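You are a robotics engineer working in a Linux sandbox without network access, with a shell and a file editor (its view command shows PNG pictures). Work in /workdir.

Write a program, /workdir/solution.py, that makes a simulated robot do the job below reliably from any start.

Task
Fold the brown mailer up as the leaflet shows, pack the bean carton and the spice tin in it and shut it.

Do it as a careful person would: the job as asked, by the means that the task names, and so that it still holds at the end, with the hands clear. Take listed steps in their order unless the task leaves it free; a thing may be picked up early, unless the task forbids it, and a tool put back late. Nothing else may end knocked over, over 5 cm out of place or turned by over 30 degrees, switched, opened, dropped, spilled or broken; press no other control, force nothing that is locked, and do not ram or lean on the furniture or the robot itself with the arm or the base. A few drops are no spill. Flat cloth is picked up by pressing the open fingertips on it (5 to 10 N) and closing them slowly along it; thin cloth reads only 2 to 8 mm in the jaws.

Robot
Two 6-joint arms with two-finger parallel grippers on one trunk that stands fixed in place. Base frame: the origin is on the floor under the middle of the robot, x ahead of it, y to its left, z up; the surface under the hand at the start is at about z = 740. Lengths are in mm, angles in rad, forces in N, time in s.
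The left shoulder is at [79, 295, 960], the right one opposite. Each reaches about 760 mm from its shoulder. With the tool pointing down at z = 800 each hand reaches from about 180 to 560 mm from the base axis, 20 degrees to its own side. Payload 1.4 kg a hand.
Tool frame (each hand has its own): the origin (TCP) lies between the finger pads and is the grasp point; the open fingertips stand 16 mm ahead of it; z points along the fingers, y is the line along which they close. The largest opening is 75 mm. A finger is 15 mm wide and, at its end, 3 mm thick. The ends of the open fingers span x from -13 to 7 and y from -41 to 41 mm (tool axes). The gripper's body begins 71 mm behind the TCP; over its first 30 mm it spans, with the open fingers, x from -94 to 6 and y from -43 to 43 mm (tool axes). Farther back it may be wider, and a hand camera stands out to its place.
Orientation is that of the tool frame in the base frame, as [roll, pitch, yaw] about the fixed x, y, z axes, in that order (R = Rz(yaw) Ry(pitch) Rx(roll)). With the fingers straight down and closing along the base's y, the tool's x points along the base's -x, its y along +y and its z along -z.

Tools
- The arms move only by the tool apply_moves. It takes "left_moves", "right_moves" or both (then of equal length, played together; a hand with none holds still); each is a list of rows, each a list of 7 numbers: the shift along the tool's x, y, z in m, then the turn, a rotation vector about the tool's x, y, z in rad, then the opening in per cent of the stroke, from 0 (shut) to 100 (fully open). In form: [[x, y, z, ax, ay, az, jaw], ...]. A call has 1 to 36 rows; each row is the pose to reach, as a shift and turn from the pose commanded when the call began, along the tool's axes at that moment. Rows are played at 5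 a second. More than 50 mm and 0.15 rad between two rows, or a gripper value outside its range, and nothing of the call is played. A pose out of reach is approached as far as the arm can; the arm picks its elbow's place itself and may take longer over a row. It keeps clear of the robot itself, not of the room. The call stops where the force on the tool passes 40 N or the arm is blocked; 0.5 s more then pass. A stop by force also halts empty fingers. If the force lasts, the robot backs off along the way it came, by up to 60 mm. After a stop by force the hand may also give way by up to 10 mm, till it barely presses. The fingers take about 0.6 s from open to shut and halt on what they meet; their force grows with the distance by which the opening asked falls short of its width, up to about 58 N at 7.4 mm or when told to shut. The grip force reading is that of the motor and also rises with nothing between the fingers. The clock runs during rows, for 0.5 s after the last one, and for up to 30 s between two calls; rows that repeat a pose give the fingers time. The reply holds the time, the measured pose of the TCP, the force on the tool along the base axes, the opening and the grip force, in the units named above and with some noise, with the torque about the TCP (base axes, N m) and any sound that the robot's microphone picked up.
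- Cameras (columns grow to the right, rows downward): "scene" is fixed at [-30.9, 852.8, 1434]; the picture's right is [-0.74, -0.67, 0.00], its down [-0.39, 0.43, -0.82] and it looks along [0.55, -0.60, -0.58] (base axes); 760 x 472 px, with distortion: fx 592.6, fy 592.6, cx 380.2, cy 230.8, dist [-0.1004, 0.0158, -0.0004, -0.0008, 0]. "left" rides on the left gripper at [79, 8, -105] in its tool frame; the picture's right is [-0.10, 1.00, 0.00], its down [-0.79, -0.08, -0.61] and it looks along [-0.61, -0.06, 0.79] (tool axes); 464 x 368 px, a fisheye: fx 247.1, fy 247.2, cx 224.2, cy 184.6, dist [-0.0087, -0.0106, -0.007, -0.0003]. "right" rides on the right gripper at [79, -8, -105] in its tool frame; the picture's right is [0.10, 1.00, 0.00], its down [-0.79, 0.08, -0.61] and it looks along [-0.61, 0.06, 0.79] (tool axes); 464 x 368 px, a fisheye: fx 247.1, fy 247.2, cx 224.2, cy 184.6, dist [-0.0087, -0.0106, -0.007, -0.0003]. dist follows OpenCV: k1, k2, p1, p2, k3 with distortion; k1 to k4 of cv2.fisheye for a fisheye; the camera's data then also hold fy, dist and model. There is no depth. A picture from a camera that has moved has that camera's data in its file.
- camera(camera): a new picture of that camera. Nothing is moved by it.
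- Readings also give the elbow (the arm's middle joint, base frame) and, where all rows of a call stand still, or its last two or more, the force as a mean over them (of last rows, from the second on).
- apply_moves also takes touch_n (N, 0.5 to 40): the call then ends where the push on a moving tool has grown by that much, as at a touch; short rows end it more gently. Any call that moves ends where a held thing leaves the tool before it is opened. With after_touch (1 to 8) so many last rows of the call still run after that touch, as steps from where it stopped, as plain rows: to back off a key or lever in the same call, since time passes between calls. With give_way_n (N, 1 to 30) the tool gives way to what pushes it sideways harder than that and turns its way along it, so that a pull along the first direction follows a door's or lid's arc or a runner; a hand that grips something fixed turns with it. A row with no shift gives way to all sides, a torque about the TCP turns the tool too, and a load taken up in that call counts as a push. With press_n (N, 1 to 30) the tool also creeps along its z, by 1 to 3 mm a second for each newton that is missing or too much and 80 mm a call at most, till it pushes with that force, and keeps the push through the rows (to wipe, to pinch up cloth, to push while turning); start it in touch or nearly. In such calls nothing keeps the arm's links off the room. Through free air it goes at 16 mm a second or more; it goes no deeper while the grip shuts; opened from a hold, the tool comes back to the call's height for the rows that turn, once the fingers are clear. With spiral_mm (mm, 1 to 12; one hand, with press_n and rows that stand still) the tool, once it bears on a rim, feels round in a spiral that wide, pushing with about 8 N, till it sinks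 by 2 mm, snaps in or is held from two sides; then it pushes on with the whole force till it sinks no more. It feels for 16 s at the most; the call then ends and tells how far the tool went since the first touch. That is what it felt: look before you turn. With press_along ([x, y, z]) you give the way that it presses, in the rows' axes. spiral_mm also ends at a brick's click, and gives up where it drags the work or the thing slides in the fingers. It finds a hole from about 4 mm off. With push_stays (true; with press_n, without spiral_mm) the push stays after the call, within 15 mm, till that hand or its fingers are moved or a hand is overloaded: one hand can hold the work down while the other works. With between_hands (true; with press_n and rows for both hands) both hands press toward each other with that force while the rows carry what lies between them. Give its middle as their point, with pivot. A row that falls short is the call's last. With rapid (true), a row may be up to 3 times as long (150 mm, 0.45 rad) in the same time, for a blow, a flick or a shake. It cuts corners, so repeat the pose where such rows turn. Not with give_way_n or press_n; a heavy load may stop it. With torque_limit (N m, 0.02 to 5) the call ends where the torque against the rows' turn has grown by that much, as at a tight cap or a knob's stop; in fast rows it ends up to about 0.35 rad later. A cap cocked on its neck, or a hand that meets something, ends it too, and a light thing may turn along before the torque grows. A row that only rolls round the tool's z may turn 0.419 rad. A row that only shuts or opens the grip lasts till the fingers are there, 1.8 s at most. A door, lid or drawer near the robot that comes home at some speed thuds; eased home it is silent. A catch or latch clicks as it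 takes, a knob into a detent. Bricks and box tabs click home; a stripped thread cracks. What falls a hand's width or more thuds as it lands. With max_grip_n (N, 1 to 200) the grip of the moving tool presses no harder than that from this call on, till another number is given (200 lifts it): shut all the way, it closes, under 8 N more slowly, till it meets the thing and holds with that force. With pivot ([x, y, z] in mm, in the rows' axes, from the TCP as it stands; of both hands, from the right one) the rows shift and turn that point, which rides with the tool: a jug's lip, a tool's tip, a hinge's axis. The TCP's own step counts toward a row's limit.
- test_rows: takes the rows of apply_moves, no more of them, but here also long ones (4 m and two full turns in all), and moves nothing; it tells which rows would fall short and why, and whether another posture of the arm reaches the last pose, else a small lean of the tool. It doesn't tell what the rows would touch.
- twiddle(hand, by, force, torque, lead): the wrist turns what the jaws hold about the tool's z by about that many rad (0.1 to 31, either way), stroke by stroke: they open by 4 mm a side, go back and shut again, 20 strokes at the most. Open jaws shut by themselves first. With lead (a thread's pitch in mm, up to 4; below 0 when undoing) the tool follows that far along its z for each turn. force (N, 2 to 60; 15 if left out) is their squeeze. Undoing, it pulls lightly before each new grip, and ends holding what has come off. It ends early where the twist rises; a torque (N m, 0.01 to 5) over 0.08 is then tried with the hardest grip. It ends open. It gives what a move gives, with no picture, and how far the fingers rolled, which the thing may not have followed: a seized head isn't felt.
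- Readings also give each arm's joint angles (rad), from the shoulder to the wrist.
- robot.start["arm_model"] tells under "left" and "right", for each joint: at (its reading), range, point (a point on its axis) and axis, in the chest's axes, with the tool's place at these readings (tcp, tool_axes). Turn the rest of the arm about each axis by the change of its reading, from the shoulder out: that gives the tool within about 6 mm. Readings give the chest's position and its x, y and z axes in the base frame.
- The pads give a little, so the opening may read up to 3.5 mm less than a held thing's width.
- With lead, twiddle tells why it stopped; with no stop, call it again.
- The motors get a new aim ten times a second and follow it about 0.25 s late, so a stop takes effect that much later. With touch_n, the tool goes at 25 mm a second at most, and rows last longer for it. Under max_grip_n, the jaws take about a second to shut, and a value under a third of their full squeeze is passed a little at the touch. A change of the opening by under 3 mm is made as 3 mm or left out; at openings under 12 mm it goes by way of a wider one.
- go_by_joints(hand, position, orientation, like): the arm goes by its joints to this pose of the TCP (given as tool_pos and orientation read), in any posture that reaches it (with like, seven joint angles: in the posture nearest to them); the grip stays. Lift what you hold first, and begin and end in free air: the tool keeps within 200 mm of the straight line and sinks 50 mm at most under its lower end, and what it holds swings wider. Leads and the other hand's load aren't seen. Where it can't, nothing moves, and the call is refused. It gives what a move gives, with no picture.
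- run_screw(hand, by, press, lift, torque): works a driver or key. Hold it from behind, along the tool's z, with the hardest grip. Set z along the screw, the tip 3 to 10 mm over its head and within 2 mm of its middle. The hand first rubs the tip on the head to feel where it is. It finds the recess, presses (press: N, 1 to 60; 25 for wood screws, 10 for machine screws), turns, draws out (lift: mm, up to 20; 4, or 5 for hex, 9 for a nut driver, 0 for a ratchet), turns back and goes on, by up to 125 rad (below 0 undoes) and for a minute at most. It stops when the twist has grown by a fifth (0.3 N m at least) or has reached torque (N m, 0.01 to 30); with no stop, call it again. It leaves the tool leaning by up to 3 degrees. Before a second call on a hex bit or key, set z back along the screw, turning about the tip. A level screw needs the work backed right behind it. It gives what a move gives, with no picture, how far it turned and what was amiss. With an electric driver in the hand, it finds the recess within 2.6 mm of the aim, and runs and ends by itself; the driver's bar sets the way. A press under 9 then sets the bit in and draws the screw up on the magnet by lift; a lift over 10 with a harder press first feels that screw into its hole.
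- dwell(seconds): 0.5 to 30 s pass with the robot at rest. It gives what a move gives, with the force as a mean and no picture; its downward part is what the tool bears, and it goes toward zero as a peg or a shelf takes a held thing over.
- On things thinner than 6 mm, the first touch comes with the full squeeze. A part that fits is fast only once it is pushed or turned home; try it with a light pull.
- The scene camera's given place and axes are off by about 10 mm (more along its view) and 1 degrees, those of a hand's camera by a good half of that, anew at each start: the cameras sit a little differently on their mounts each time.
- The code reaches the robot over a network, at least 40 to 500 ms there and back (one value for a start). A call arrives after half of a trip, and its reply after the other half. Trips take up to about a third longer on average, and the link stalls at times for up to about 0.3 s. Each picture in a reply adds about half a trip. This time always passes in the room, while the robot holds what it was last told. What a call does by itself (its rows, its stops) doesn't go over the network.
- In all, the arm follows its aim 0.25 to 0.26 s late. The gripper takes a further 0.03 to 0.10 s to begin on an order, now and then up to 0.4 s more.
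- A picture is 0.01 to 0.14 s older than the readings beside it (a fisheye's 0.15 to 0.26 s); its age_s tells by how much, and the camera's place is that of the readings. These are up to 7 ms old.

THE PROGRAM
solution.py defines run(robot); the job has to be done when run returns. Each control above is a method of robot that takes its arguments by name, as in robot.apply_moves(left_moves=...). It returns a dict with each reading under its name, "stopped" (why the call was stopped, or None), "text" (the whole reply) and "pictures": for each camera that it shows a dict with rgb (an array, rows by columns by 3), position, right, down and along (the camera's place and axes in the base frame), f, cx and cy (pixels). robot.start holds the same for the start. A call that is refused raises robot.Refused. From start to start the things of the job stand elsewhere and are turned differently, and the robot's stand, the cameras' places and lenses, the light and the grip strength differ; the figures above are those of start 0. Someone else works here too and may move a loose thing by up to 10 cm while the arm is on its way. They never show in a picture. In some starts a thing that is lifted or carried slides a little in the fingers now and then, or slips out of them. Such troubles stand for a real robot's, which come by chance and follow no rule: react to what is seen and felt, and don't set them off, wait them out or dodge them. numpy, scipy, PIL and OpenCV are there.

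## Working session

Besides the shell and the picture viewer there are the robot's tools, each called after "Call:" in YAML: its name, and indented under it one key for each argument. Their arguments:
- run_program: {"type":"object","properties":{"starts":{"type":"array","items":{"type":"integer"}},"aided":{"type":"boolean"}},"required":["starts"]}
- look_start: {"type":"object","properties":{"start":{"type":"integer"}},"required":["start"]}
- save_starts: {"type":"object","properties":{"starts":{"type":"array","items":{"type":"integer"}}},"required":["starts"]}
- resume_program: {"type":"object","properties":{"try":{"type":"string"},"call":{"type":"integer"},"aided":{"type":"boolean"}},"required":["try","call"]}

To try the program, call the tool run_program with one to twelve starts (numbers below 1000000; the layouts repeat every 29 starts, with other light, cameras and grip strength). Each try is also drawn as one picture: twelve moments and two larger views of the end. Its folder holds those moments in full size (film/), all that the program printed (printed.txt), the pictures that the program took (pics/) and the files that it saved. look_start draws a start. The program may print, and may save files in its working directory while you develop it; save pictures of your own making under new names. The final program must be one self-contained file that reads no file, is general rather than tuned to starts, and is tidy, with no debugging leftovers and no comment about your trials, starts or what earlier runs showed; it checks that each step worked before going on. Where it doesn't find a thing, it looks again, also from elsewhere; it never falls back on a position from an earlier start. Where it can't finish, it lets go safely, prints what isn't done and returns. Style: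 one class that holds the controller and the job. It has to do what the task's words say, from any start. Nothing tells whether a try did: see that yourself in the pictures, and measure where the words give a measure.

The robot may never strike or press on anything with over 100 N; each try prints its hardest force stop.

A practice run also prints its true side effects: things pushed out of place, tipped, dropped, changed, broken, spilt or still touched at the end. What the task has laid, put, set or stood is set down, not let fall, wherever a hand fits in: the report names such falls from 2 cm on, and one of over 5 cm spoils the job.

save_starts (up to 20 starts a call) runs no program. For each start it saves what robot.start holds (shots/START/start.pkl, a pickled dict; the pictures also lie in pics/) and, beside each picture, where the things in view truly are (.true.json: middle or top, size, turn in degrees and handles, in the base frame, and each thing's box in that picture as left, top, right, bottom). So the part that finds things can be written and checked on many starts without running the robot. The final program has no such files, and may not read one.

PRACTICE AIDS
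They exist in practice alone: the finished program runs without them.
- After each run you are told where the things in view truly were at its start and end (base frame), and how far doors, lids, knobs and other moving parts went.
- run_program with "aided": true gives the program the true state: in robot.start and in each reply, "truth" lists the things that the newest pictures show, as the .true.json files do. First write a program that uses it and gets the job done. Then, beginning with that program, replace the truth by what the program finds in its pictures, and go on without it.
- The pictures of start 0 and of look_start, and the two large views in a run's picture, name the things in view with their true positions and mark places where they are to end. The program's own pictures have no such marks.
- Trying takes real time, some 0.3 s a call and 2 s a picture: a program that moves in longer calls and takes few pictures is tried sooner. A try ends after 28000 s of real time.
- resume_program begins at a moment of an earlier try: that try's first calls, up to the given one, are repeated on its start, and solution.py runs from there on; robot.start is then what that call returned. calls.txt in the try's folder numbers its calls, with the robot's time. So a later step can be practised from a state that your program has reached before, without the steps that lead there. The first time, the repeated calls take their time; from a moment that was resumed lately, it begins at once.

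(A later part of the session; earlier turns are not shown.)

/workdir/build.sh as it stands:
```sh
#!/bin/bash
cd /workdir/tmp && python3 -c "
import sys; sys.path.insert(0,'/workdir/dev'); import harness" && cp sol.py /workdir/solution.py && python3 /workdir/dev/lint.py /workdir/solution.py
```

View /workdir/runs/149_start127/film.png

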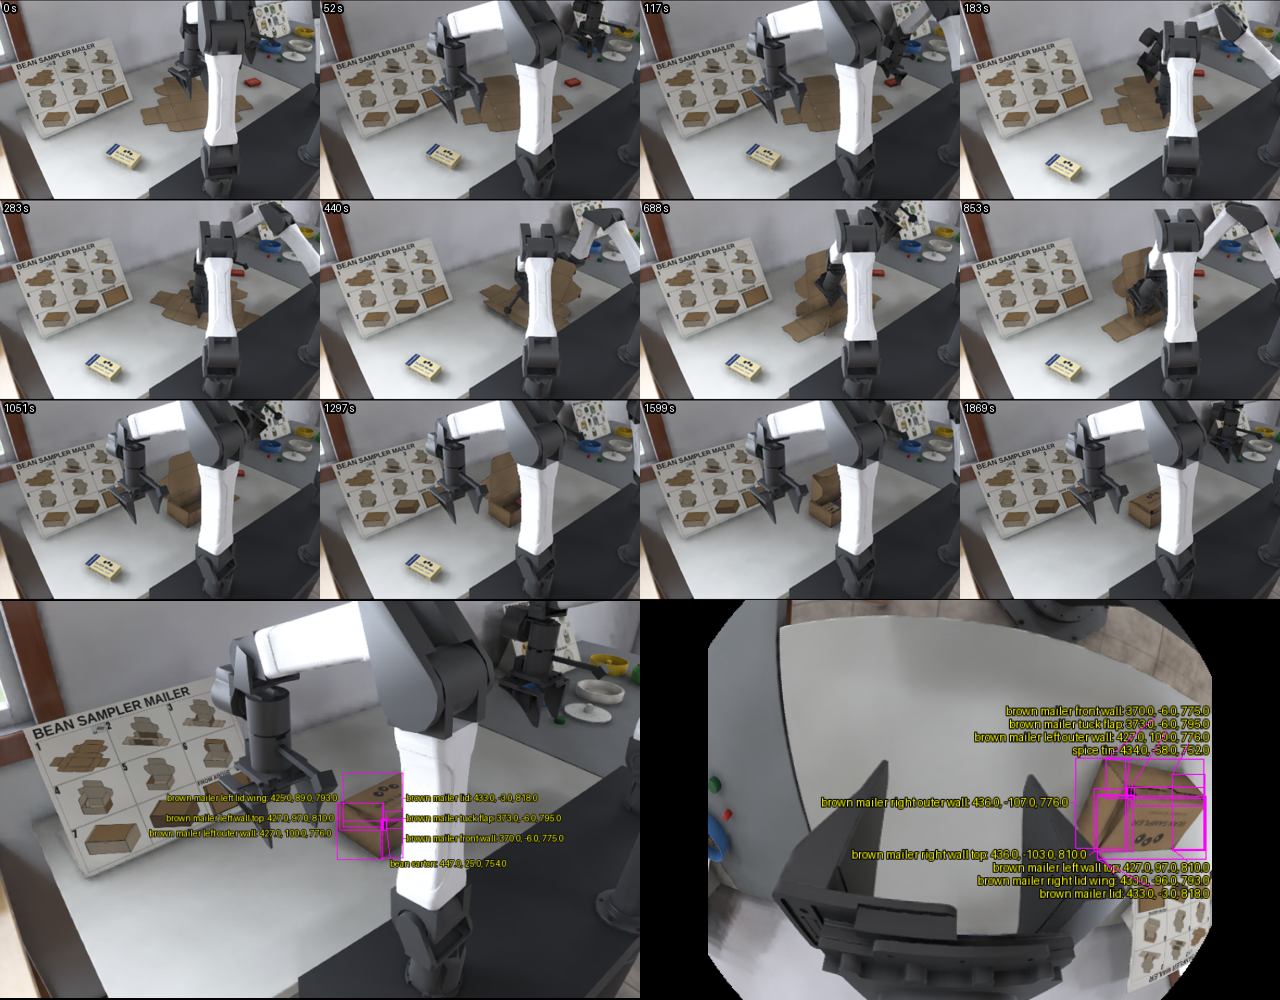

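```bash
cd /workdir; for s in 121 123 124 126 127; do echo == $s; grep -v -E 'apply_moves$|dwell$|camera$' runs/149_start$s/calls.txt | head; done; cat tmp/fresh.py; cat src/50_job.py
```

```text
== 121
== 123
== 124
== 126
== 127
import sys; sys.path.insert(0,'/workdir/dev')
from harness import *
def job(s):
    s.survey(); s.do()
def run(robot): guard(Dev(robot), job)

    # ---- Moving the blank

    def slide(self, goal, push=13):
        """Drag the blank toward the goal under two fingertips, which go farther as they slip on it."""
        beyond = nudged(goal, *.17 * (goal - self.box)[:2, 3], .17 * wrap(yaw_of(goal) - yaw_of(self.box)))
        end, ways = self.plan_slide(self.route(self.box, beyond, MAILER.points))
        for hand in HANDS:
            first = ways[hand][0]
            self.jump(hand, shifted(first, 50 * UP))
            self.land(hand, first)
            self.play({hand: [first._replace(force=-push * UP)]})
            ways[hand] = [b._replace(force=push * (.45 * (b.tip - a.tip) / max(norm(b.tip - a.tip), 2) - UP))
                          for a, b in zip(ways[hand], ways[hand][1:])]
        for first in range(0, len(ways['left']), 4):
            self.play({hand: ways[hand][first:first + 4] for hand in HANDS}, step=8, hold=1)
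            for hand in HANDS:
                height = apply(self.tool_pose(hand), TIP)[2] - TABLE - 3 + .07 * push
                self.arms[hand].shift = self.arms[hand].shift - np.clip(height, -1.5, 1.5) * UP
        self.box = nudged(end, *.2 * (self.box - end)[:2, 3], .2 * wrap(yaw_of(self.box) - yaw_of(end)))
        for hand in HANDS:
            self.let_up(hand, 60)

    # ---- Folding

    def pry(self, axes, edge, inward, hinge, push, lift, upto, follow=0):
        """Raise a panel that lies flat by the friction of a fingertip pushed against its edge."""
        edge, inward, hinge = vec(*edge, 0), vec(*inward, 0), vec(*hinge, 0)
        before = edge - 10 * inward
        self.jump(self.worker, self.way(axes, before + 25 * UP, gap=0))
        self.land(self.worker, self.way(axes, before))
        height = 2
        for inset in (-10, -4, 3, 5):
            self.work(self.way(axes, edge + inset * inward + height * UP), step=5, hold=1)
            height += .7 * (1.3 - self.tip(self.worker)[2])
        self.work(*[self.way(axes, edge + 3 * inward - UP, share * push * inward - 3 * UP)
                    for share in (0, 0, .33, .67, 1)], hold=1)
        ways = []
        for angle in range(0, upto + 1, 2):
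            swing = hinged(hinge, np.cross(UP, inward), angle)
            point = apply(swing, edge + .5 * UP)
            force = swing[:3, :3] @ (push * inward + lift * min(1, angle / 18) * UP)
            turned = spin(follow * unspin(swing[:3, :3])) @ axes
            ways.append(self.way(turned, point + 3 * inward, force))
        self.work(*ways)
        self.work(self.way(turned, point - 8 * inward + 5 * UP),
                  self.way(turned, before + (point[2] + 5) * UP), step=20)

    def on_wall(self, end, angle, reach=58, depth=None, force=1):
        """A way with the fingertips at the outer face of the back (end 1) or the front wall."""
        c, s = cos_sin(angle)
        outward, inward = vec(0, end * c, s), vec(0, -end * s, c)
        depth = np.interp(angle, [70, 130], [4.5, 2]) if depth is None else depth
        tip = vec(28 * (end < 0), end * 61.7, 1.5) + reach * outward - depth * inward
        if end > 0:
            axes = across(np.interp(angle, [12, 25, 50, 70, 136, 155], [62, 66, 66, 58, 44, 28]),
                          np.interp(angle, [65, 110], [22, 12]))
        else:
            axes = across(np.interp(angle, [60, 136], [-55, -46]), 15)
        load = np.interp(angle, [105, 132, 144], [300, 500, 900] if end > 0 else [300, 300, 650])
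        drag = np.interp(angle, [128, OVER, 152], [0, .45, .15]) * (end > 0)
        return self.way(axes, np.maximum(tip, (-np.inf, -np.inf, 2)),
                        force * load / reach * (inward - drag * outward), 0)

    def wall_angle(self, end):
        """The angle of a wall, as told by the fingertips that press on it."""
        _, y, z = self.tip(self.worker) - vec(0, end * 61.7, 1.5)
        return np.degrees(np.arctan2(z, end * y) - np.arcsin(2 / np.hypot(y, z)))

    def raise_wall(self, end):
        """Get behind a wall that stands off the table, and push it well past upright."""
        rest = self.folds[WALLS[end]]
        start = min(70, rest)
        behind = self.on_wall(end, max(0, start - 12), 95, 12, 0)
        self.jump(self.worker, shifted(behind, 25 * UP * (end < 0)))
        self.work(behind, self.on_wall(end, start, 58, 14, 0), step=15)
        for angles in np.array_split(np.linspace(start, OVER, 16), 4):
            self.work(*[self.on_wall(end, a, force=np.interp(a, [rest, 125], [.2, 1])) for a in angles],
                      hold=1)

    def crease_wall(self, end, target=153):
        """Press a raised wall down to the target, so that it will spring back to upright."""
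        angle = OVER
        for _ in range(8):
            short = target - self.wall_angle(end)
            if short < 1.5 or norm(self.read_force(self.worker)) > 26:
                break
            angles = angle + np.linspace(0, min(5, short + 1), 4)[1:]
            self.work(*[self.on_wall(end, a) for a in angles], hold=1)
            angle = angles[-1]
        self.folds[WALLS[end]] = min(86, .647 * (self.wall_angle(end) - 18))
        self.work(self.on_wall(end, OVER), step=6)

    def release_wall(self, end):
        easing = [self.on_wall(end, a, force=np.interp(a, [90, 150], [0, .8])) for a in range(130, 80, -10)]
        self.work(*easing, self.on_wall(end, 70, 70, 25, 0))

    def bend_front(self, target):
        """Reach under the lid and tip the floor up, so that the pinned front wall takes a set."""
        def lifting(angle, force=0):
            swing = hinged(vec(0, -61.6, 1.5), (1, 0, 0), angle)
            return self.way(across(62, 22), apply(swing, (0, 116, -2)), force * swing[:3, 2])

        self.work(*[self.way(across(lean, 22), (0, y, z)) for lean, y, z in UNDER_LID], step=15)
        for angles in np.array_split(np.arange(5, target + 1, 5), 4):
            self.work(*[lifting(a, 2) for a in angles], hold=1)
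        self.work(*[lifting(a) for a in range(target, 4, -10)])

    def carry(self, goal):
        """Slide the half-folded mailer to the goal by its front wall."""
        c, s = cos_sin(self.folds['front'])
        grip = vec(25, -61.6 - 42 * c, 42 * s)
        axes = across(0, next((tilt for tilt in (15, 22, 29) if self.reaches(
            self.worker, self.way(across(0, tilt), grip + 70 * UP), .1)), 36))
        self.jump(self.worker, self.way(axes, grip + 70 * UP, gap=36))
        self.work(self.way(axes, grip), hold=1)
        self.work(self.way(axes, grip, gap=0), hold=3, max_grip_n=20)
        self.settle(self.worker)
        arm = self.arms[self.worker]
        held = inv(self.box) @ pose(arm.way.axes, arm.way.tip + arm.shift + 3 * UP)
        points = placed(MAILER, list(panel_frames(self.folds).values()))
        poses = [frame @ held for frame in self.route(self.box, goal, points)]
        ways = [Way(frame[:3, :3], frame[:3, 3], np.zeros(3), 0) for frame in poses]
        self.work(*ways, hold=2)
        self.box = goal
        self.work(ways[-1]._replace(tip=ways[-1].tip - 3 * UP, gap=36), hold=3, max_grip_n=200)
        self.let_up(self.worker, 70)

    def fold_ear(self, end, target):
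        """Sweep the front (end -1) or the back ear in and past square, low over the floor."""
        axes = aim(135, 47) @ rz(106) if end > 0 else aim(160, 52) @ rz(76)

        def behind(angle):
            c, s = cos_sin(angle)
            return self.way(axes, (100 + 44 * c + 5 * s, end * (64 - 44 * s + 6 * c), 16))

        self.jump(self.worker, self.way(axes, (195, end * 114, 45), gap=0))
        self.work(self.way(axes, (180, end * 114, 15)), self.way(axes, (128, end * 114, 15)))
        self.work(*[behind(a) for a in [*range(-50, target, 20), target]], step=12, hold=1)
        self.work(behind(110), self.way(axes, (130, end * 10, 25)), self.way(axes, (205, end * 10, 70)))

    def draw_upright(self, end):
        """Pull a long wall in by its ear, so that the ear does not stand out over the side wall."""
        def on_ear(angle, gap, push=0, back=0):
            swing = hinged(vec(0, end * 61.7, 1.5), (end, 0, 0), angle - 90)
            axes = swing[:3, :3] @ along(0, 46 if end > 0 else 22)
            tip = apply(swing, (100, 28 if end > 0 else -22, 33)) - back * axes[:, 2]
            return self.way(axes, tip, push * vec(0, -.6 * end, -.8), gap)

        rest = np.clip(self.folds[WALLS[end]], 72, 88)
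        self.jump(self.worker, on_ear(rest, 36, back=70))
        self.work(on_ear(rest, 36), hold=1)
        self.work(on_ear(rest, 0), hold=4, max_grip_n=25)
        self.work(on_ear(92, 0, 8), step=3, hold=2)
        self.work(on_ear(88, 0))
        self.let_go(36)
        self.work(on_ear(88, 36, back=70))

    def roll_side(self):
        """Raise a side wall, roll its inner wall over the ears and pinch the two together."""
        def finger(x, z, lean, force=(0, 0, 0), gap=0):
            return self.way(along(lean, 25), vec(x, -8, z) + ry(lean) @ (gap / 2, 0, 0), force, gap)

        def on_outer(angle):
            c, s = cos_sin(angle)
            reach, depth = np.interp(angle, [30, 70], [118, 110]), np.interp(angle, [20, 45], [12, 3])
            return finger(103.3 + reach * c + depth * s, max(3, 1.5 + reach * s - depth * c), 58,
                          2.2 * vec(-s, 0, c), np.interp(angle, [45, 90], [0, 58]))

        def on_inner(angle):
            c, s = cos_sin(angle)
            x, z = 103.3 - 42 * s + 3 * c, 69.5 + 42 * c + 3 * s
            return finger(x, z, min(58, np.degrees(np.arctan2(z - 55, 111 - x))),
                          np.interp(angle, [70, 110], [5, 3]) * vec(-c * (c > 0), 0, -s),
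                          min(58, np.hypot(z - 55, 111 - x)))

        side = self.mirror[0]
        if self.folds['ridge', side] + self.folds['inner', side] > 60:
            self.jump(self.worker, finger(180, 75, 56, gap=58))
            self.work(finger(111, 87, 56, gap=58), *map(on_inner, (40, 55, 70)), step=12)
        else:
            under = np.clip(self.height(('inner', side)) - 13, 4, 9)
            self.jump(self.worker, finger(262, 30, 45))
            self.work(finger(262, under + 2, 58), finger(222, under, 58), step=15)
            self.work(*map(on_outer, range(10, 91, 10)), step=15)
            self.work(*map(on_inner, range(10, 71, 15)), step=12)
        self.work(*map(on_inner, range(80, 111, 10)), step=12)
        for x, z, gap in ((64, 46, 46), (68, 40, 43), (72, 32, 40), (76, 24, 36)):
            self.work(finger(x, z, 0, -3 * UP, gap), step=8, hold=1)
            if self.read_force(self.worker)[2] > 11:
                break
        self.work(finger(x, z, 0, gap=gap)._replace(gap=0), hold=4, max_grip_n=25)
        self.work(self.way(along(0, 25), (100, -8, z)), hold=2)
        if self.read_gap(self.worker) > 33:
            raise Snag('the inner wall has caught on the ears')

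    def press_ridge(self, side, gap, limit):
        """From astride a rolled wall, press on its top with the palm, up to the limit or a click."""
        axes, y, z, clicks = along(0, 46), 28, 21, self.tabs[side]
        self.let_go(max(12, self.read_gap(self.worker)) + 5)
        self.work(self.way(axes, (100, y, 27)), step=8)
        closing = [*np.arange(self.read_gap(self.worker) - 3.5, 13, -3.5), gap]
        self.work(*[self.way(axes, (100, y, 24), gap=narrower) for narrower in closing],
                  hold=5, max_grip_n=200 if gap else 14)
        for _ in range(14):
            _, drag, push = self.box[:3, :3].T @ self.read_force(self.worker)
            if push > limit or self.tabs[side] > clicks:
                break
            if self.read_gap(self.worker) < gap - .8:
                self.let_go(15)
                self.work(self.way(axes, (100, y, z), gap=gap), hold=4)
            y, z = y + np.clip(.6 * drag, -5, 2) * (push > 6), z - np.interp(push, [6, 30], [3.5, 1.5])
            self.work(self.way(axes, (100, y, z)), step=3, hold=1)
        self.work(self.way(axes, (100, y, min(z + 8, 22))), self.way(axes, (100, 28, 22)), step=5)

    def press_tabs(self, side):
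        """Press the tabs into their slots; one that rests on its slot's rim needs a squeeze as well."""
        self.pinned = 13
        for gap, limit in ((10, 27), (0, 29), (10, 33), (0, 33)):
            if not self.tabs[side]:
                self.press_ridge(side, gap, limit)
        self.press_ridge(side, 10, 26)
        self.let_go(36)
        self.work(self.way(along(0, 25), (100, -8, 110)))
```

```bash
cd /workdir; cp tmp/fresh.py solution.py
```

```text
(no output)
```

Call:
run_program:
  starts: [127,130,121,123,124,126]
  aided: true

```text
start 127: the program ran to its end; ended at 1953 s after 973 calls; force stops 0; side effects: none; picture: runs/150_start127/film.png
truly, at the start (base frame, mm): brown mailer middle [444.0, -24.0, 741.0], turned -114.0 degrees; bean carton middle [392.0, 382.0, 751.0], turned -158.0 degrees; brown mailer inside top [448.0, -26.0, 743.0], turned -114.0 degrees; spice tin middle [427.0, -406.0, 749.0], turned 76.0 degrees; brown mailer right wall top middle [372.0, -184.0, 741.0], turned to 0.0 degrees (shut 90.0, open 0.0); brown mailer right inner wall middle [357.0, -217.0, 741.0], turned to 0.0 degrees (shut 90.0, open 0.0); brown mailer right outer wall middle [387.0, -150.0, 741.0], turned to 0.0 degrees (shut 90.0, open 0.0); brown mailer right front ear middle [306.0, -101.0, 741.0], turned to -0.0 degrees (shut 90.0, open 0.0); brown mailer left front ear middle [411.0, 131.0, 741.0], turned to -0.0 degrees (shut 90.0, open 0.0); brown mailer front wall middle [358.0, 15.0, 741.0], turned to 0.0 degrees (shut 90.0, open 0.0); brown mailer right back ear middle [477.0, -179.0, 741.0], turned to 0.0 degrees (shut 90.0, open 0.0); brown mailer left outer wall middle [501.0, 101.0, 741.0], turned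 to 0.0 degrees (shut 90.0, open 0.0); brown mailer left wall top middle [517.0, 135.0, 741.0], turned to 0.0 degrees (shut 90.0, open 0.0); brown mailer back wall middle [531.0, -64.0, 741.0], turned to -0.0 degrees (shut 90.0, open 0.0); brown mailer right lid wing middle [569.0, -210.0, 741.0], turned to 0.0 degrees (shut 90.0, open 0.0); brown mailer left inner wall middle [532.0, 168.0, 741.0], turned to 0.0 degrees (shut 90.0, open 0.0)
truly, at the end (base frame, mm): brown mailer right wall top middle [419.0, -108.0, 810.0], turned to 88.2 degrees (shut 90.0, open 0.0); brown mailer right lid wing middle [419.0, -100.0, 782.0], turned to 89.1 degrees (shut 90.0, open 0.0); brown mailer right outer wall middle [419.0, -111.0, 776.0], turned to 89.6 degrees (shut 90.0, open 0.0); brown mailer right inner wall middle [419.0, -104.0, 776.0], turned to 91.1 degrees (shut 90.0, open 0.0); brown mailer lid middle [412.0, -8.0, 807.0], turned to 91.2 degrees (shut 90.0, open 0.0); brown mailer left wall top middle [403.0, 92.0, 809.0], turned to 91.4 degrees (shut 90.0, open 0.0); brown mailer front wall middle [350.0, -13.0, 775.0], turned to 89.4 degrees (shut 90.0, open 0.0); brown mailer tuck flap middle [353.0, -12.0, 774.0], turned to 88.5 degrees (shut 90.0, open 0.0); brown mailer left outer wall middle [403.0, 95.0, 776.0], turned to 89.6 degrees (shut 90.0, open 0.0); brown mailer left inner wall middle [404.0, 88.0, 776.0], turned to 88.0 degrees (shut 90.0, open 0.0); brown mailer left lid wing middle [405.0, 84.0, 782.0], turned to 89.1 degrees (shut 90.0, open 0.0)
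truly, parts that move: brown mailer right wall top turns from 90 (shut) to 0 (open) degrees: 0 at the start, 0 to 99.8 on the way, 88.2 at the end; brown mailer right inner wall turns from 90 (shut) to 0 (open) degrees: 0 at the start, -0.8 to 109.4 on the way, 91.1 at the end; brown mailer right outer wall turns from 90 (shut) to 0 (open) degrees: 0 at the start, 0 to 90.4 on the way, 89.6 at the end; brown mailer right front ear turns from 90 (shut) to 0 (open) degrees: -0 at the start, -65.4 to 149.9 on the way, 89.5 at the end; brown mailer left front ear turns from 90 (shut) to 0 (open) degrees: -0 at the start, -65.4 to 154.2 on the way, 89.5 at the end; brown mailer front wall turns from 90 (shut) to 0 (open) degrees: 0 at the start, 0 to 157.5 on the way, 89.4 at the end; brown mailer right back ear turns from 90 (shut) to 0 (open) degrees: 0 at the start, -23.7 to 165 on the way, 89.5 at the end; brown mailer left outer wall turns from 90 (shut) to 0 (open) degrees: 0 at the start, 0 to 90.4 on the way, 89.6 at the end
[973] end | 411 -8 741 -85 topR=88 innerR=91 outerR=90 fearR=90 fearL=90 front=89 bearR=90 outerL=90 topL=91 back=91 wingR=89 innerL=88 bearL=90 wingL=89 lid=91 tuck=88
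0:57 0:170 1:206 2:245 3:292 4:334 5:372 6:397 7:432 8:466 9:520 10:576 11:614 12:687 13:712 14:762 15:811 16:837 17:906 18:931

start 130: the program ran to its end; ended at 1960 s after 1038 calls; force stops 0; side effects: none; picture: runs/150_start130/film.png
truly, at the start (base frame, mm): brown mailer middle [397.0, 64.0, 741.0], turned -98.0 degrees; bean carton middle [527.0, 349.0, 751.0], turned 158.0 degrees; brown mailer inside top [401.0, 63.0, 743.0], turned -98.0 degrees; spice tin middle [325.0, -392.0, 749.0], turned -168.0 degrees; brown mailer right inner wall middle [366.0, -146.0, 741.0], turned to 0.0 degrees (shut 90.0, open 0.0); brown mailer right wall top middle [371.0, -109.0, 741.0], turned to 0.0 degrees (shut 90.0, open 0.0); brown mailer right front ear middle [285.0, -49.0, 741.0], turned to -0.0 degrees (shut 90.0, open 0.0); brown mailer right outer wall middle [377.0, -72.0, 741.0], turned to 0.0 degrees (shut 90.0, open 0.0); brown mailer right back ear middle [471.0, -76.0, 741.0], turned to 0.0 degrees (shut 90.0, open 0.0); brown mailer front wall middle [303.0, 78.0, 741.0], turned to 0.0 degrees (shut 90.0, open 0.0); brown mailer left inner wall middle [428.0, 273.0, 741.0], turned to 0.0 degrees (shut 90.0, open 0.0); brown mailer left front ear middle [322.0, 204.0, 741.0], turned to -0.0 degrees (shut 90.0, open 0.0); brown mailer left wall top middle [422.0, 237.0, 741.0], turned to 0.0 degrees (shut 90.0, open 0.0); brown mailer back wall middle [491.0, 50.0, 741.0], turned to -0.0 degrees (shut 90.0, open 0.0); brown mailer right lid wing middle [568.0, -80.0, 741.0], turned to 0.0 degrees (shut 90.0, open 0.0); brown mailer left outer wall middle [417.0, 200.0, 741.0], turned to 0.0 degrees (shut 90.0, open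 0.0)
truly, at the end (base frame, mm): brown mailer right wall top middle [442.0, -140.0, 810.0], turned to 89.3 degrees (shut 90.0, open 0.0); brown mailer right lid wing middle [441.0, -132.0, 782.0], turned to 89.1 degrees (shut 90.0, open 0.0); brown mailer right outer wall middle [442.0, -143.0, 776.0], turned to 89.6 degrees (shut 90.0, open 0.0); brown mailer right inner wall middle [441.0, -136.0, 776.0], turned to 90.1 degrees (shut 90.0, open 0.0); brown mailer lid middle [426.0, -41.0, 807.0], turned to 91.0 degrees (shut 90.0, open 0.0); brown mailer front wall middle [365.0, -50.0, 775.0], turned to 89.2 degrees (shut 90.0, open 0.0); brown mailer left wall top middle [410.0, 58.0, 810.0], turned to 88.4 degrees (shut 90.0, open 0.0); brown mailer left outer wall middle [410.0, 62.0, 776.0], turned to 89.6 degrees (shut 90.0, open 0.0); brown mailer left inner wall middle [411.0, 55.0, 776.0], turned to 91.0 degrees (shut 90.0, open 0.0); brown mailer left lid wing middle [412.0, 51.0, 782.0], turned to 89.1 degrees (shut 90.0, open 0.0)
truly, parts that move: brown mailer right inner wall turns from 90 (shut) to 0 (open) degrees: 0 at the start, -0.8 to 109.8 on the way, 90.1 at the end; brown mailer right wall top turns from 90 (shut) to 0 (open) degrees: 0 at the start, 0 to 99.8 on the way, 89.3 at the end; brown mailer right front ear turns from 90 (shut) to 0 (open) degrees: -0 at the start, -62.5 to 145.7 on the way, 89.5 at the end; brown mailer right outer wall turns from 90 (shut) to 0 (open) degrees: 0 at the start, 0 to 90.4 on the way, 89.6 at the end; brown mailer right back ear turns from 90 (shut) to 0 (open) degrees: 0 at the start, -25.3 to 165.6 on the way, 89.6 at the end; brown mailer front wall turns from 90 (shut) to 0 (open) degrees: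 0 at the start, 0 to 156.6 on the way, 89.2 at the end; brown mailer left inner wall turns from 90 (shut) to 0 (open) degrees: 0 at the start, -1.1 to 110.8 on the way, 91 at the end; brown mailer left front ear turns from 90 (shut) to 0 (open) degrees: -0 at the start, -62.5 to 147.6 on the way, 89.5 at the end
[1038] end | 426 -41 741 -81 innerR=90 topR=89 fearR=90 outerR=90 bearR=90 front=89 innerL=91 fearL=90 topL=88 back=91 wingR=89 outerL=90 bearL=90 wingL=89 lid=91 tuck=89
0:57 0:139 1:176 2:215 3:262 4:303 5:341 6:366 7:401 8:436 9:490 10:564 11:602 11:662 12:711 13:736 14:785 15:835 16:861 17:930 18:955 18:997

start 121: the program ran to its end; ended at 2214 s after 1084 calls; force stops 1, the hardest at 40 N; side effects: none; picture: runs/150_start121/film.png
truly, at the start (base frame, mm): brown mailer middle [339.0, -140.0, 741.0], turned -113.0 degrees; bean carton middle [251.0, 302.0, 751.0], turned 144.0 degrees; brown mailer inside top [342.0, -142.0, 743.0], turned -113.0 degrees; spice tin middle [360.0, -519.0, 749.0], turned -138.0 degrees; brown mailer right outer wall middle [284.0, -266.0, 741.0], turned to 0.0 degrees (shut 90.0, open 0.0); brown mailer right wall top middle [270.0, -301.0, 741.0], turned to 0.0 degrees (shut 90.0, open 0.0); brown mailer right back ear middle [375.0, -294.0, 741.0], turned to 0.0 degrees (shut 90.0, open 0.0); brown mailer right inner wall middle [255.0, -334.0, 741.0], turned to 0.0 degrees (shut 90.0, open 0.0); brown mailer right front ear middle [202.0, -220.0, 741.0], turned to -0.0 degrees (shut 90.0, open 0.0); brown mailer back wall middle [427.0, -178.0, 741.0], turned to -0.0 degrees (shut 90.0, open 0.0); brown mailer front wall middle [251.0, -102.0, 741.0], turned to 0.0 degrees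 (shut 90.0, open 0.0); brown mailer right lid wing middle [467.0, -323.0, 741.0], turned to 0.0 degrees (shut 90.0, open 0.0); brown mailer lid middle [513.0, -215.0, 741.0], turned to -0.0 degrees (shut 90.0, open 0.0); brown mailer left outer wall middle [393.0, -14.0, 741.0], turned to 0.0 degrees (shut 90.0, open 0.0); brown mailer left back ear middle [476.0, -60.0, 741.0], turned to 0.0 degrees (shut 90.0, open 0.0); brown mailer left front ear middle [303.0, 14.0, 741.0], turned to -0.0 degrees (shut 90.0, open 0.0)
truly, at the end (base frame, mm): brown mailer middle [423.0, -42.0, 741.0], turned -81.0 degrees; brown mailer right wall top middle [438.0, -140.0, 810.0], turned to 90.4 degrees (shut 90.0, open 0.0); brown mailer right lid wing middle [434.0, -133.0, 794.0], turned to 88.9 degrees (shut 90.0, open 0.0); brown mailer lid middle [424.0, -41.0, 819.0], turned to 79.8 degrees (shut 90.0, open 0.0); brown mailer tuck flap middle [365.0, -51.0, 798.0], turned to 98.1 degrees (shut 90.0, open 0.0); brown mailer right outer wall middle [439.0, -144.0, 776.0], turned to 89.6 degrees (shut 90.0, open 0.0); brown mailer front wall middle [362.0, -51.0, 775.0], turned to 89.3 degrees (shut 90.0, open 0.0); brown mailer left wall top middle [407.0, 57.0, 810.0], turned to 89.1 degrees (shut 90.0, open 0.0); brown mailer left lid wing middle [405.0, 49.0, 794.0], turned to 89.4 degrees (shut 90.0, open 0.0); brown mailer left outer wall middle [406.0, 61.0, 776.0], turned to 89.6 degrees (shut 90.0, open 0.0); brown mailer back wall middle [483.0, -32.0, 776.0], turned to 90.8 degrees (shut 90.0, open 0.0); leaflet middle [658.0, 260.0, 873.0], turned -89.0 degrees
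truly, parts that move: brown mailer right outer wall turns from 90 (shut) to 0 (open) degrees: 0 at the start, 0 to 90.4 on the way, 89.6 at the end; brown mailer right wall top turns from 90 (shut) to 0 (open) degrees: 0 at the start, -0.2 to 99.5 on the way, 90.4 at the end; brown mailer right back ear turns from 90 (shut) to 0 (open) degrees: 0 at the start, -29 to 170.8 on the way, 89.6 at the end; brown mailer right inner wall turns from 90 (shut) to 0 (open) degrees: 0 at the start, -0.9 to 99.9 on the way, 89 at the end; brown mailer right front ear turns from 90 (shut) to 0 (open) degrees: -0 at the start, -68.1 to 146.4 on the way, 89.5 at the end; brown mailer back wall turns from 90 (shut) to 0 (open) degrees: -0 at the start, -0 to 149.3 on the way, 90.8 at the end; brown mailer front wall turns from 90 (shut) to 0 (open) degrees: 0 at the start, 0 to 158.4 on the way, 89.3 at the end; brown mailer right lid wing turns from 90 (shut) to 0 (open) degrees: 0 at the start, 0 to 161.7 on the way, 88.9 at the end
Trouble: stopped in row 3 (right hand): the force on the tool passed its limit at 40 N (the readings are from after the stop); the commanded pose is now the measured one
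Trouble: the spice tin has slipped from the fingers
[1084] end | 423 -42 741 -81 outerR=90 topR=90 bearR=90 innerR=89 fearR=90 back=91 front=89 wingR=89 lid=80 outerL=90 bearL=90 fearL=90 tuck=98 innerL=90 topL=89 wingL=89
0:57 0:140 1:174 2:213 3:260 4:302 5:339 6:364 7:399 8:433 9:484 9:531 10:594 11:633 12:691 13:716 13:757 14:815 15:881 16:907 17:976 18:1001 18:1043

start 123: the program ran to its end; ended at 1984 s after 948 calls; force stops 0; side effects: none; picture: runs/150_start123/film.png
truly, at the start (base frame, mm): brown mailer middle [434.0, -118.0, 741.0], turned 38.0 degrees; bean carton middle [415.0, 255.0, 751.0], turned -23.0 degrees; brown mailer inside top [432.0, -114.0, 743.0], turned 38.0 degrees; spice tin middle [481.0, -424.0, 749.0], turned 86.0 degrees; brown mailer tuck flap middle [262.0, 103.0, 741.0], turned to -0.0 degrees (shut 90.0, open 0.0); brown mailer lid middle [318.0, 32.0, 741.0], turned to -0.0 degrees (shut 90.0, open 0.0); brown mailer left lid wing middle [225.0, -40.0, 741.0], turned to 0.0 degrees (shut 90.0, open 0.0); brown mailer back wall middle [375.0, -42.0, 741.0], turned to -0.0 degrees (shut 90.0, open 0.0); brown mailer right lid wing middle [410.0, 104.0, 741.0], turned to 0.0 degrees (shut 90.0, open 0.0); brown mailer left back ear middle [276.0, -122.0, 741.0], turned to 0.0 degrees (shut 90.0, open 0.0); brown mailer right back ear middle [477.0, 35.0, 741.0], turned to 0.0 degrees (shut 90.0, open 0.0); brown mailer left outer wall middle [326.0, -202.0, 741.0], turned to 0.0 degrees (shut 90.0, open 0.0); brown mailer left wall top middle [296.0, -225.0, 741.0], turned to 0.0 degrees (shut 90.0, open 0.0); brown mailer right outer wall middle [543.0, -33.0, 741.0], turned to 0.0 degrees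 (shut 90.0, open 0.0); brown mailer left inner wall middle [267.0, -248.0, 741.0], turned to 0.0 degrees (shut 90.0, open 0.0); brown mailer right wall top middle [572.0, -10.0, 741.0], turned to 0.0 degrees (shut 90.0, open 0.0)
truly, at the end (base frame, mm): brown mailer right wall top middle [425.0, -107.0, 810.0], turned to 88.8 degrees (shut 90.0, open 0.0); brown mailer right lid wing middle [425.0, -99.0, 782.0], turned to 89.1 degrees (shut 90.0, open 0.0); brown mailer right outer wall middle [425.0, -110.0, 776.0], turned to 89.6 degrees (shut 90.0, open 0.0); brown mailer right inner wall middle [425.0, -103.0, 776.0], turned to 90.6 degrees (shut 90.0, open 0.0); brown mailer left wall top middle [411.0, 93.0, 810.0], turned to 88.6 degrees (shut 90.0, open 0.0); brown mailer lid middle [418.0, -7.0, 807.0], turned to 91.1 degrees (shut 90.0, open 0.0); brown mailer left outer wall middle [410.0, 96.0, 776.0], turned to 89.6 degrees (shut 90.0, open 0.0); brown mailer left inner wall middle [411.0, 89.0, 776.0], turned to 90.8 degrees (shut 90.0, open 0.0); brown mailer left lid wing middle [412.0, 85.0, 782.0], turned to 89.1 degrees (shut 90.0, open 0.0); brown mailer front wall middle [356.0, -11.0, 775.0], turned to 89.2 degrees (shut 90.0, open 0.0); brown mailer tuck flap middle [359.0, -11.0, 774.0], turned to 88.6 degrees (shut 90.0, open 0.0)
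truly, parts that move: brown mailer tuck flap turns from 90 (shut) to 0 (open) degrees: -0 at the start, -1.4 to 133.1 on the way, 88.6 at the end; brown mailer lid turns from 90 (shut) to 0 (open) degrees: -0 at the start, -27 to 91.1 on the way, 91.1 at the end; brown mailer left lid wing turns from 90 (shut) to 0 (open) degrees: 0 at the start, 0 to 172 on the way, 89.1 at the end; brown mailer back wall turns from 90 (shut) to 0 (open) degrees: -0 at the start, -0 to 149.2 on the way, 91.1 at the end; brown mailer right lid wing turns from 90 (shut) to 0 (open) degrees: 0 at the start, -0.1 to 161.7 on the way, 89.1 at the end; brown mailer left back ear turns from 90 (shut) to 0 (open) degrees: 0 at the start, -28.9 to 164.2 on the way, 89.6 at the end; brown mailer right back ear turns from 90 (shut) to 0 (open) degrees: 0 at the start, -28.9 to 161.7 on the way, 89.6 at the end; brown mailer left outer wall turns from 90 (shut) to 0 (open) degrees: 0 at the start, 0 to 90.4 on the way, 89.6 at the end
[948] end | 418 -7 741 -86 tuck=89 lid=91 wingL=89 back=91 wingR=89 bearL=90 bearR=90 outerL=90 topL=89 outerR=90 innerL=91 topR=89 fearL=90 front=89 fearR=90 innerR=91
0:57 0:140 1:175 2:214 3:262 4:304 5:342 6:367 7:402 8:437 9:490 10:566 11:604 12:665 13:690 14:738 15:786 16:812 17:881 18:906

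start 124: the program ran to its end; ended at 2203 s after 1019 calls; force stops 1, the hardest at 40 N; side effects: none; picture: runs/150_start124/film.png
truly, at the start (base frame, mm): brown mailer middle [312.0, -36.0, 741.0], turned -122.0 degrees; bean carton middle [300.0, 313.0, 751.0], turned 116.0 degrees; brown mailer inside top [315.0, -38.0, 743.0], turned -122.0 degrees; spice tin middle [247.0, -379.0, 749.0], turned -42.0 degrees; brown mailer right back ear middle [323.0, -194.0, 741.0], turned to 0.0 degrees (shut 90.0, open 0.0); brown mailer right lid wing middle [410.0, -237.0, 741.0], turned to 0.0 degrees (shut 90.0, open 0.0); brown mailer left front ear middle [300.0, 122.0, 741.0], turned to -0.0 degrees (shut 90.0, open 0.0); brown mailer back wall middle [393.0, -87.0, 741.0], turned to -0.0 degrees (shut 90.0, open 0.0); brown mailer right outer wall middle [238.0, -153.0, 741.0], turned to 0.0 degrees (shut 90.0, open 0.0); brown mailer left outer wall middle [385.0, 80.0, 741.0], turned to 0.0 degrees (shut 90.0, open 0.0); brown mailer lid middle [472.0, -137.0, 741.0], turned to -0.0 degrees (shut 90.0, open 0.0); brown mailer left wall top middle [405.0, 112.0, 741.0], turned to 0.0 degrees (shut 90.0, open 0.0); brown mailer right wall top middle [218.0, -184.0, 741.0], turned to 0.0 degrees (shut 90.0, open 0.0); brown mailer left inner wall middle [425.0, 143.0, 741.0], turned to 0.0 degrees (shut 90.0, open 0.0); brown mailer right inner wall middle [199.0, -215.0, 741.0], turned to 0.0 degrees (shut 90.0, open 0.0); brown mailer front wall middle [231.0, 14.0, 741.0], turned to 0.0 degrees (shut 90.0, open 0.0)
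truly, at the end (base frame, mm): brown mailer right wall top middle [455.0, -114.0, 810.0], turned to 88.4 degrees (shut 90.0, open 0.0); brown mailer right lid wing middle [455.0, -106.0, 782.0], turned to 89.1 degrees (shut 90.0, open 0.0); brown mailer right outer wall middle [456.0, -118.0, 776.0], turned to 89.6 degrees (shut 90.0, open 0.0); brown mailer lid middle [437.0, -16.0, 807.0], turned to 91.1 degrees (shut 90.0, open 0.0); brown mailer right inner wall middle [455.0, -111.0, 776.0], turned to 91.0 degrees (shut 90.0, open 0.0); brown mailer left wall top middle [418.0, 83.0, 810.0], turned to 89.2 degrees (shut 90.0, open 0.0); brown mailer front wall middle [376.0, -28.0, 775.0], turned to 89.3 degrees (shut 90.0, open 0.0); brown mailer left outer wall middle [417.0, 86.0, 776.0], turned to 89.6 degrees (shut 90.0, open 0.0); brown mailer left inner wall middle [418.0, 79.0, 776.0], turned to 90.2 degrees (shut 90.0, open 0.0); brown mailer left lid wing middle [420.0, 75.0, 782.0], turned to 89.1 degrees (shut 90.0, open 0.0); brown mailer back wall middle [496.0, -4.0, 776.0], turned to 91.1 degrees (shut 90.0, open 0.0); leaflet middle [724.0, 258.0, 873.0], turned -88.0 degrees
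truly, parts that move: brown mailer right back ear turns from 90 (shut) to 0 (open) degrees: 0 at the start, -24 to 165.6 on the way, 89.6 at the end; brown mailer right lid wing turns from 90 (shut) to 0 (open) degrees: 0 at the start, 0 to 163.7 on the way, 89.1 at the end; brown mailer left front ear turns from 90 (shut) to 0 (open) degrees: -0 at the start, -65.8 to 150.8 on the way, 89.5 at the end; brown mailer back wall turns from 90 (shut) to 0 (open) degrees: -0 at the start, -0.1 to 147.2 on the way, 91.1 at the end; brown mailer right outer wall turns from 90 (shut) to 0 (open) degrees: 0 at the start, 0 to 90.4 on the way, 89.6 at the end; brown mailer left outer wall turns from 90 (shut) to 0 (open) degrees: 0 at the start, 0 to 90.4 on the way, 89.6 at the end; brown mailer lid turns from 90 (shut) to 0 (open) degrees: -0 at the start, -27.5 to 91.1 on the way, 91.1 at the end; brown mailer left wall top turns from 90 (shut) to 0 (open) degrees: 0 at the start, 0 to 99 on the way, 89.2 at the end
Trouble: stopped in row 3 (left hand): the force on the tool passed its limit at 40 N (the readings are from after the stop); the commanded pose is now the measured one
[1019] end | 437 -16 741 -79 bearR=90 wingR=89 fearL=90 back=91 outerR=90 outerL=90 lid=91 topL=89 topR=88 innerL=90 innerR=91 front=89 bearL=90 tuck=88 fearR=90 wingL=89
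0:57 0:138 1:174 2:213 3:260 4:302 5:340 6:365 7:400 8:434 9:487 10:548 11:586 11:633 12:697 13:722 14:768 15:816 16:842 17:911 18:936 18:978

start 126: the program ran to its end; ended at 1977 s after 1011 calls; force stops 0; side effects: none; picture: runs/150_start126/film.png
truly, at the start (base frame, mm): brown mailer middle [448.0, -29.0, 741.0], turned -91.0 degrees; bean carton middle [463.0, 359.0, 751.0], turned 25.0 degrees; brown mailer inside top [452.0, -29.0, 743.0], turned -91.0 degrees; spice tin middle [606.0, -336.0, 749.0], turned -38.0 degrees; brown mailer left front ear middle [356.0, 99.0, 741.0], turned to -0.0 degrees (shut 90.0, open 0.0); brown mailer left outer wall middle [450.0, 108.0, 741.0], turned to 0.0 degrees (shut 90.0, open 0.0); brown mailer left wall top middle [451.0, 146.0, 741.0], turned to 0.0 degrees (shut 90.0, open 0.0); brown mailer front wall middle [353.0, -28.0, 741.0], turned to 0.0 degrees (shut 90.0, open 0.0); brown mailer left inner wall middle [451.0, 182.0, 741.0], turned to 0.0 degrees (shut 90.0, open 0.0); brown mailer left back ear middle [544.0, 97.0, 741.0], turned to 0.0 degrees (shut 90.0, open 0.0); brown mailer right front ear middle [353.0, -156.0, 741.0], turned to -0.0 degrees (shut 90.0, open 0.0); brown mailer back wall middle [544.0, -30.0, 741.0], turned to -0.0 degrees (shut 90.0, open 0.0); brown mailer right outer wall middle [447.0, -167.0, 741.0], turned to 0.0 degrees (shut 90.0, open 0.0); brown mailer right inner wall middle [446.0, -241.0, 741.0], turned to 0.0 degrees (shut 90.0, open 0.0); brown mailer left lid wing middle [640.0, 86.0, 741.0], turned to 0.0 degrees (shut 90.0, open 0.0); brown mailer right wall top middle [446.0, -204.0, 741.0], turned to 0.0 degrees (shut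 90.0, open 0.0)
truly, at the end (base frame, mm): brown mailer right wall top middle [437.0, -109.0, 810.0], turned to 90.0 degrees (shut 90.0, open 0.0); brown mailer right lid wing middle [435.0, -101.0, 787.0], turned to 89.0 degrees (shut 90.0, open 0.0); brown mailer right outer wall middle [437.0, -112.0, 776.0], turned to 89.6 degrees (shut 90.0, open 0.0); brown mailer lid middle [429.0, -9.0, 812.0], turned to 86.8 degrees (shut 90.0, open 0.0); brown mailer left wall top middle [419.0, 91.0, 810.0], turned to 88.9 degrees (shut 90.0, open 0.0); brown mailer tuck flap middle [369.0, -15.0, 784.0], turned to 92.7 degrees (shut 90.0, open 0.0); brown mailer front wall middle [366.0, -15.0, 775.0], turned to 89.4 degrees (shut 90.0, open 0.0); brown mailer left outer wall middle [418.0, 94.0, 776.0], turned to 89.6 degrees (shut 90.0, open 0.0); brown mailer left lid wing middle [419.0, 83.0, 787.0], turned to 89.1 degrees (shut 90.0, open 0.0)
truly, parts that move: brown mailer left front ear turns from 90 (shut) to 0 (open) degrees: -0 at the start, -60.5 to 147.7 on the way, 89.5 at the end; brown mailer left outer wall turns from 90 (shut) to 0 (open) degrees: 0 at the start, 0 to 90.4 on the way, 89.6 at the end; brown mailer left wall top turns from 90 (shut) to 0 (open) degrees: 0 at the start, -0.2 to 98.1 on the way, 88.9 at the end; brown mailer front wall turns from 90 (shut) to 0 (open) degrees: 0 at the start, 0 to 155.9 on the way, 89.4 at the end; brown mailer left inner wall turns from 90 (shut) to 0 (open) degrees: 0 at the start, -0.7 to 110.5 on the way, 90.5 at the end; brown mailer left back ear turns from 90 (shut) to 0 (open) degrees: 0 at the start, -27.5 to 168.8 on the way, 89.6 at the end; brown mailer right front ear turns from 90 (shut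) to 0 (open) degrees: -0 at the start, -60.5 to 147.1 on the way, 89.5 at the end; brown mailer back wall turns from 90 (shut) to 0 (open) degrees: -0 at the start, -0 to 148.4 on the way, 90.7 at the end
[1011] end | 428 -9 741 -85 fearL=90 outerL=90 topL=89 front=89 innerL=90 bearL=90 fearR=90 back=91 outerR=90 innerR=89 wingL=89 topR=90 bearR=90 wingR=89 lid=87 tuck=93
0:57 0:140 0:178 1:213 2:253 3:301 4:342 5:379 6:404 7:439 8:474 9:528 10:601 11:641 12:696 13:721 14:770 15:819 16:845 17:914 18:939 18:981
```

```bash
cd /workdir; ./build.sh >/dev/null; f(){ awk -v a=$2 -v b=$3 '{ if (match($0,/\[[0-9]+\]/)) n=substr($0,RSTART+1,RLENGTH-2)+0; if (n>=a && n<=b) print }' runs/150_start$1/trace.txt | grep -v -e J4.lim -e ...land -e view_mailer -e stand_by -e 'inspect:' -e '^     !' | cut -c1-130; }; echo 121; f 121 950 1084 | grep -v -e back_box | head -90
```

```text
121
[950] fold_flap:1665 r(28 43 160.5) F(2 -2 4) g34.5/1 | 430 -8 741 -85 tuck=131
[951] fold_flap:1665 r(27 43 158.7) F(2 0 4) g34.5/1 | 
[952] leave_flap:1669 r(34 48 165.6) F(0 -4 1) g56.4/1 | tuck=120
[953] leave_flap:1670 r(32 54 217.8) F(-1 2 -1) g62.1/0 | 430 -8 742 -85 tuck=76
[954] leave_flap:1671 r(78 47 267.1) F(-1 -0 -1) g62.1/0 | 
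[956] leave_flap:1669 l(70 49 120.1) F(1 -0 1) g55.7/0 | wingL=124
[957] leave_flap:1670 l(122 57 125.2) F(-0 -0 -2) g62.1/0 | wingL=104
[958] leave_flap:1671 l(181 51 162.7) F(0 1 -2) g62.1/0 | 
[976] track | 
   seen off (2 -1 0.4) wingR 87/88 lid 5/4 tuck 73/76 wingL 104/104 ton tin
== 17 set the wings square [976]
[977] spread_wings:1725 l(-171 -7 132.7) F(0 1 -0) g49.9/0 | 
[978] spread_wings:1725 r(170 -6 135.5) F(-1 1 -1) g49.9/0 | 
[979] spread_wings:1726 l(-82 32 112.0) F(-1 -2 2) g49.9/0 r(81 36 114.6) F(1 -2 1) g49.9/0 | lid=1
[980] spread_wings:1728 l(-95 29 113.1) F(1 1 -2) g49.9/0 r(94 30 114.5) F(-1 2 -1) g49.9/0 | wingL=100
[981] spread_wings:1728 l(-100 28 115.5) F(1 1 -2) g49.9/0 r(99 30 115.5) F(-1 2 -1) g49.9/0 | wingL=95
[982] spread_wings:1728 l(-106 29 115.3) F(2 1 -2) g49.9/0 r(104 30 115.3) F(-1 2 -2) g49.9/0 | wingL=89
[983] spread_wings:1729 l(-172 -4 138.6) F(1 2 -2) g49.9/0 r(171 -5 137.6) F(-0 3 -1) g49.9/0 | 
[1001] track | 
   seen off (2 -1 0.4) wingR 87/88 lid 2/1 tuck 72/74 wingL 90/89 ton tin
== 18 shut the lid [1001]
[1003] lead_tuck:1761 r(1 54 226.5) F(1 -5 -2) g60.0/0 | 
[1004] lead_tuck:1762 r(1 50 201.5) F(-2 5 1) g60.0/0 | lid=4
[1005] lead_tuck:1764 r(1 28 182.0) F(-0 4 2) g54.1/0 | lid=16 tuck=88
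[1006] lead_tuck:1764 r(-2 11 161.8) F(-1 3 2) g44.6/1 | 431 -8 741 -85 lid=18 tuck=108
[1007] lead_tuck:1764 r(-3 1 143.8) F(1 2 4) g30.8/1 | 432 -8 741 -85 lid=32 tuck=125
[1008] lead_tuck:1766 r(-2 -6 134.2) F(1 0 5) g31.1/3 | 433 -8 741 -85 lid=39 tuck=128
[1011] lead_tuck:1770 r(-2 -8 125.0) F(-0 0 4) g31.5/1 | 434 -7 741 -86 lid=44 tuck=132
[1012] lead_tuck:1770 r(-3 -4 120.4) F(-0 0 4) g33.8/3 | 433 -7 741 -86 lid=41 tuck=137
[1013] lead_tuck:1770 r(-3 -7 111.6) F(0 -1 5) g36.8/2 | 434 -7 741 -86 lid=47 tuck=136
[1014] lead_tuck:1770 r(-3 -8 104.0) F(0 -2 6) g37.0/3 | lid=52 tuck=137
[1015] lead_tuck:1770 r(-2 -8 95.0) F(0 -1 3) g39.3/2 | lid=57
[1016] press_lid:1774 r(-4 -33 92.3) F(0 1 3) g71.8/4 | 420 -8 741 -85 lid=52 tuck=110
[1017] press_lid:1774 r(-5 -35 83.4) F(0 0 6) g69.0/2 | 419 -8 741 -85 lid=60 tuck=113
[1018] press_lid:1774 r(-5 -38 76.1) F(2 -2 10) g68.8/0 | lid=67 tuck=109
[1019] press_lid:1774 r(-6 -35 71.7) F(3 -2 11) g68.8/0 | lid=71 tuck=112
[1020] press_lid:1774 r(-5 -34 67.4) F(3 -1 14) g68.5/0 | lid=74
[1021] press_lid:1774 r(-6 -33 66.4) F(4 -1 18) g68.3/0 | lid=76 tuck=114
[1022] press_lid:1774 r(-5 -35 64.5) F(4 -1 18) g68.3/0 | 
[1023] press_lid:1775 r(-6 -39 72.1) F(-1 2 0) g68.8/0 | 415 -9 741 -84 lid=74 tuck=111
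[1024] press_lid:1776 r(-1 -42 94.3) F(-0 -1 -2) g68.8/0 | lid=60 tuck=105
[1025] shut:1943 l(-1 67 101.3) F(-1 -1 -1) | 
[1043] track | 
   seen off (1 -1 -0.0) wingR 86/88 lid 46/45 tuck 79/80 wingL 83/89 ton tin
== 18 shut the lid [1043]
[1047] lead_tuck:1761 r(0 -26 165.9) F(-0 -0 1) g66.7/0 | 
[1048] lead_tuck:1762 r(-1 -27 141.5) F(0 -1 2) g66.7/0 | 
[1049] lead_tuck:1764 r(-5 4 147.6) F(-0 -2 2) g60.0/1 | 435 -38 742 -81 lid=37 tuck=111
[1050] lead_tuck:1764 r(-5 9 144.4) F(1 -6 1) g47.1/1 | 435 -38 741 -81 lid=35 tuck=126
[1051] lead_tuck:1764 r(-3 14 142.8) F(2 -6 3) g32.2/0 | 435 -37 742 -82 tilt 1 back=89 lid=34 tuck=138
[1052] lead_tuck:1770 r(-3 3 130.2) F(-1 0 3) g32.2/0 | 437 -38 741 -81 lid=42 tuck=135
[1053] lead_tuck:1770 r(-3 -1 120.6) F(-1 -0 1) g35.4/1 | lid=46
[1054] lead_tuck:1770 r(-2 -3 112.5) F(-2 -1 2) g35.4/1 | 438 -38 741 -81 lid=51
[1055] lead_tuck:1770 r(-2 -5 105.8) F(-0 -0 3) g38.6/1 | lid=54 tuck=133
[1056] lead_tuck:1770 r(-2 -5 98.8) F(-0 -1 3) g39.1/1 | lid=58 tuck=136
[1057] press_lid:1774 r(-3 -35 90.4) F(-1 4 4) g68.3/1 | 428 -40 741 -80 back=91 tuck=104
[1058] press_lid:1774 r(-2 -46 76.8) F(1 1 3) g70.6/0 | 422 -42 741 -81 lid=71
[1059] press_lid:1774 r(-2 -47 69.1) F(-1 -1 4) g70.6/0 | lid=79 tuck=99
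[1060] press_lid:1774 r(-1 -49 63.1) F(1 -1 5) g70.6/1 | lid=84 tuck=95
[1061] press_lid:1774 r(-1 -49 57.1) F(0 -3 4) g70.6/1 | lid=90 tuck=90
[1062] press_lid:1774 r(-0 -49 54.7) F(1 -4 9) g70.6/0 | 
[1063] press_lid:1774 r(-0 -49 54.6) F(1 -3 9) g70.6/0 | lid=92 tuck=88
[1064] press_lid:1775 r(-0 -46 67.3) F(0 0 -2) g70.4/0 | lid=82 tuck=96
[1065] press_lid:1776 r(-0 -39 96.8) F(-1 1 -2) g70.4/0 | 423 -42 741 -81 lid=80 tuck=98
[1066] shut:1943 l(-1 68 99.9) F(1 0 -1) | 
[1084] track | 
   seen off (1 -0 0.4) wingR 85/89 lid 100/80 tuck 98/98 wingL 101/89 ton tin
[1084] end | 423 -42 741 -81 outerR=90 topR=90 bearR=90 innerR=89 fearR=90 back=91 front=89 wingR=89 lid=80 outerL=90 bearL=90 fea
```

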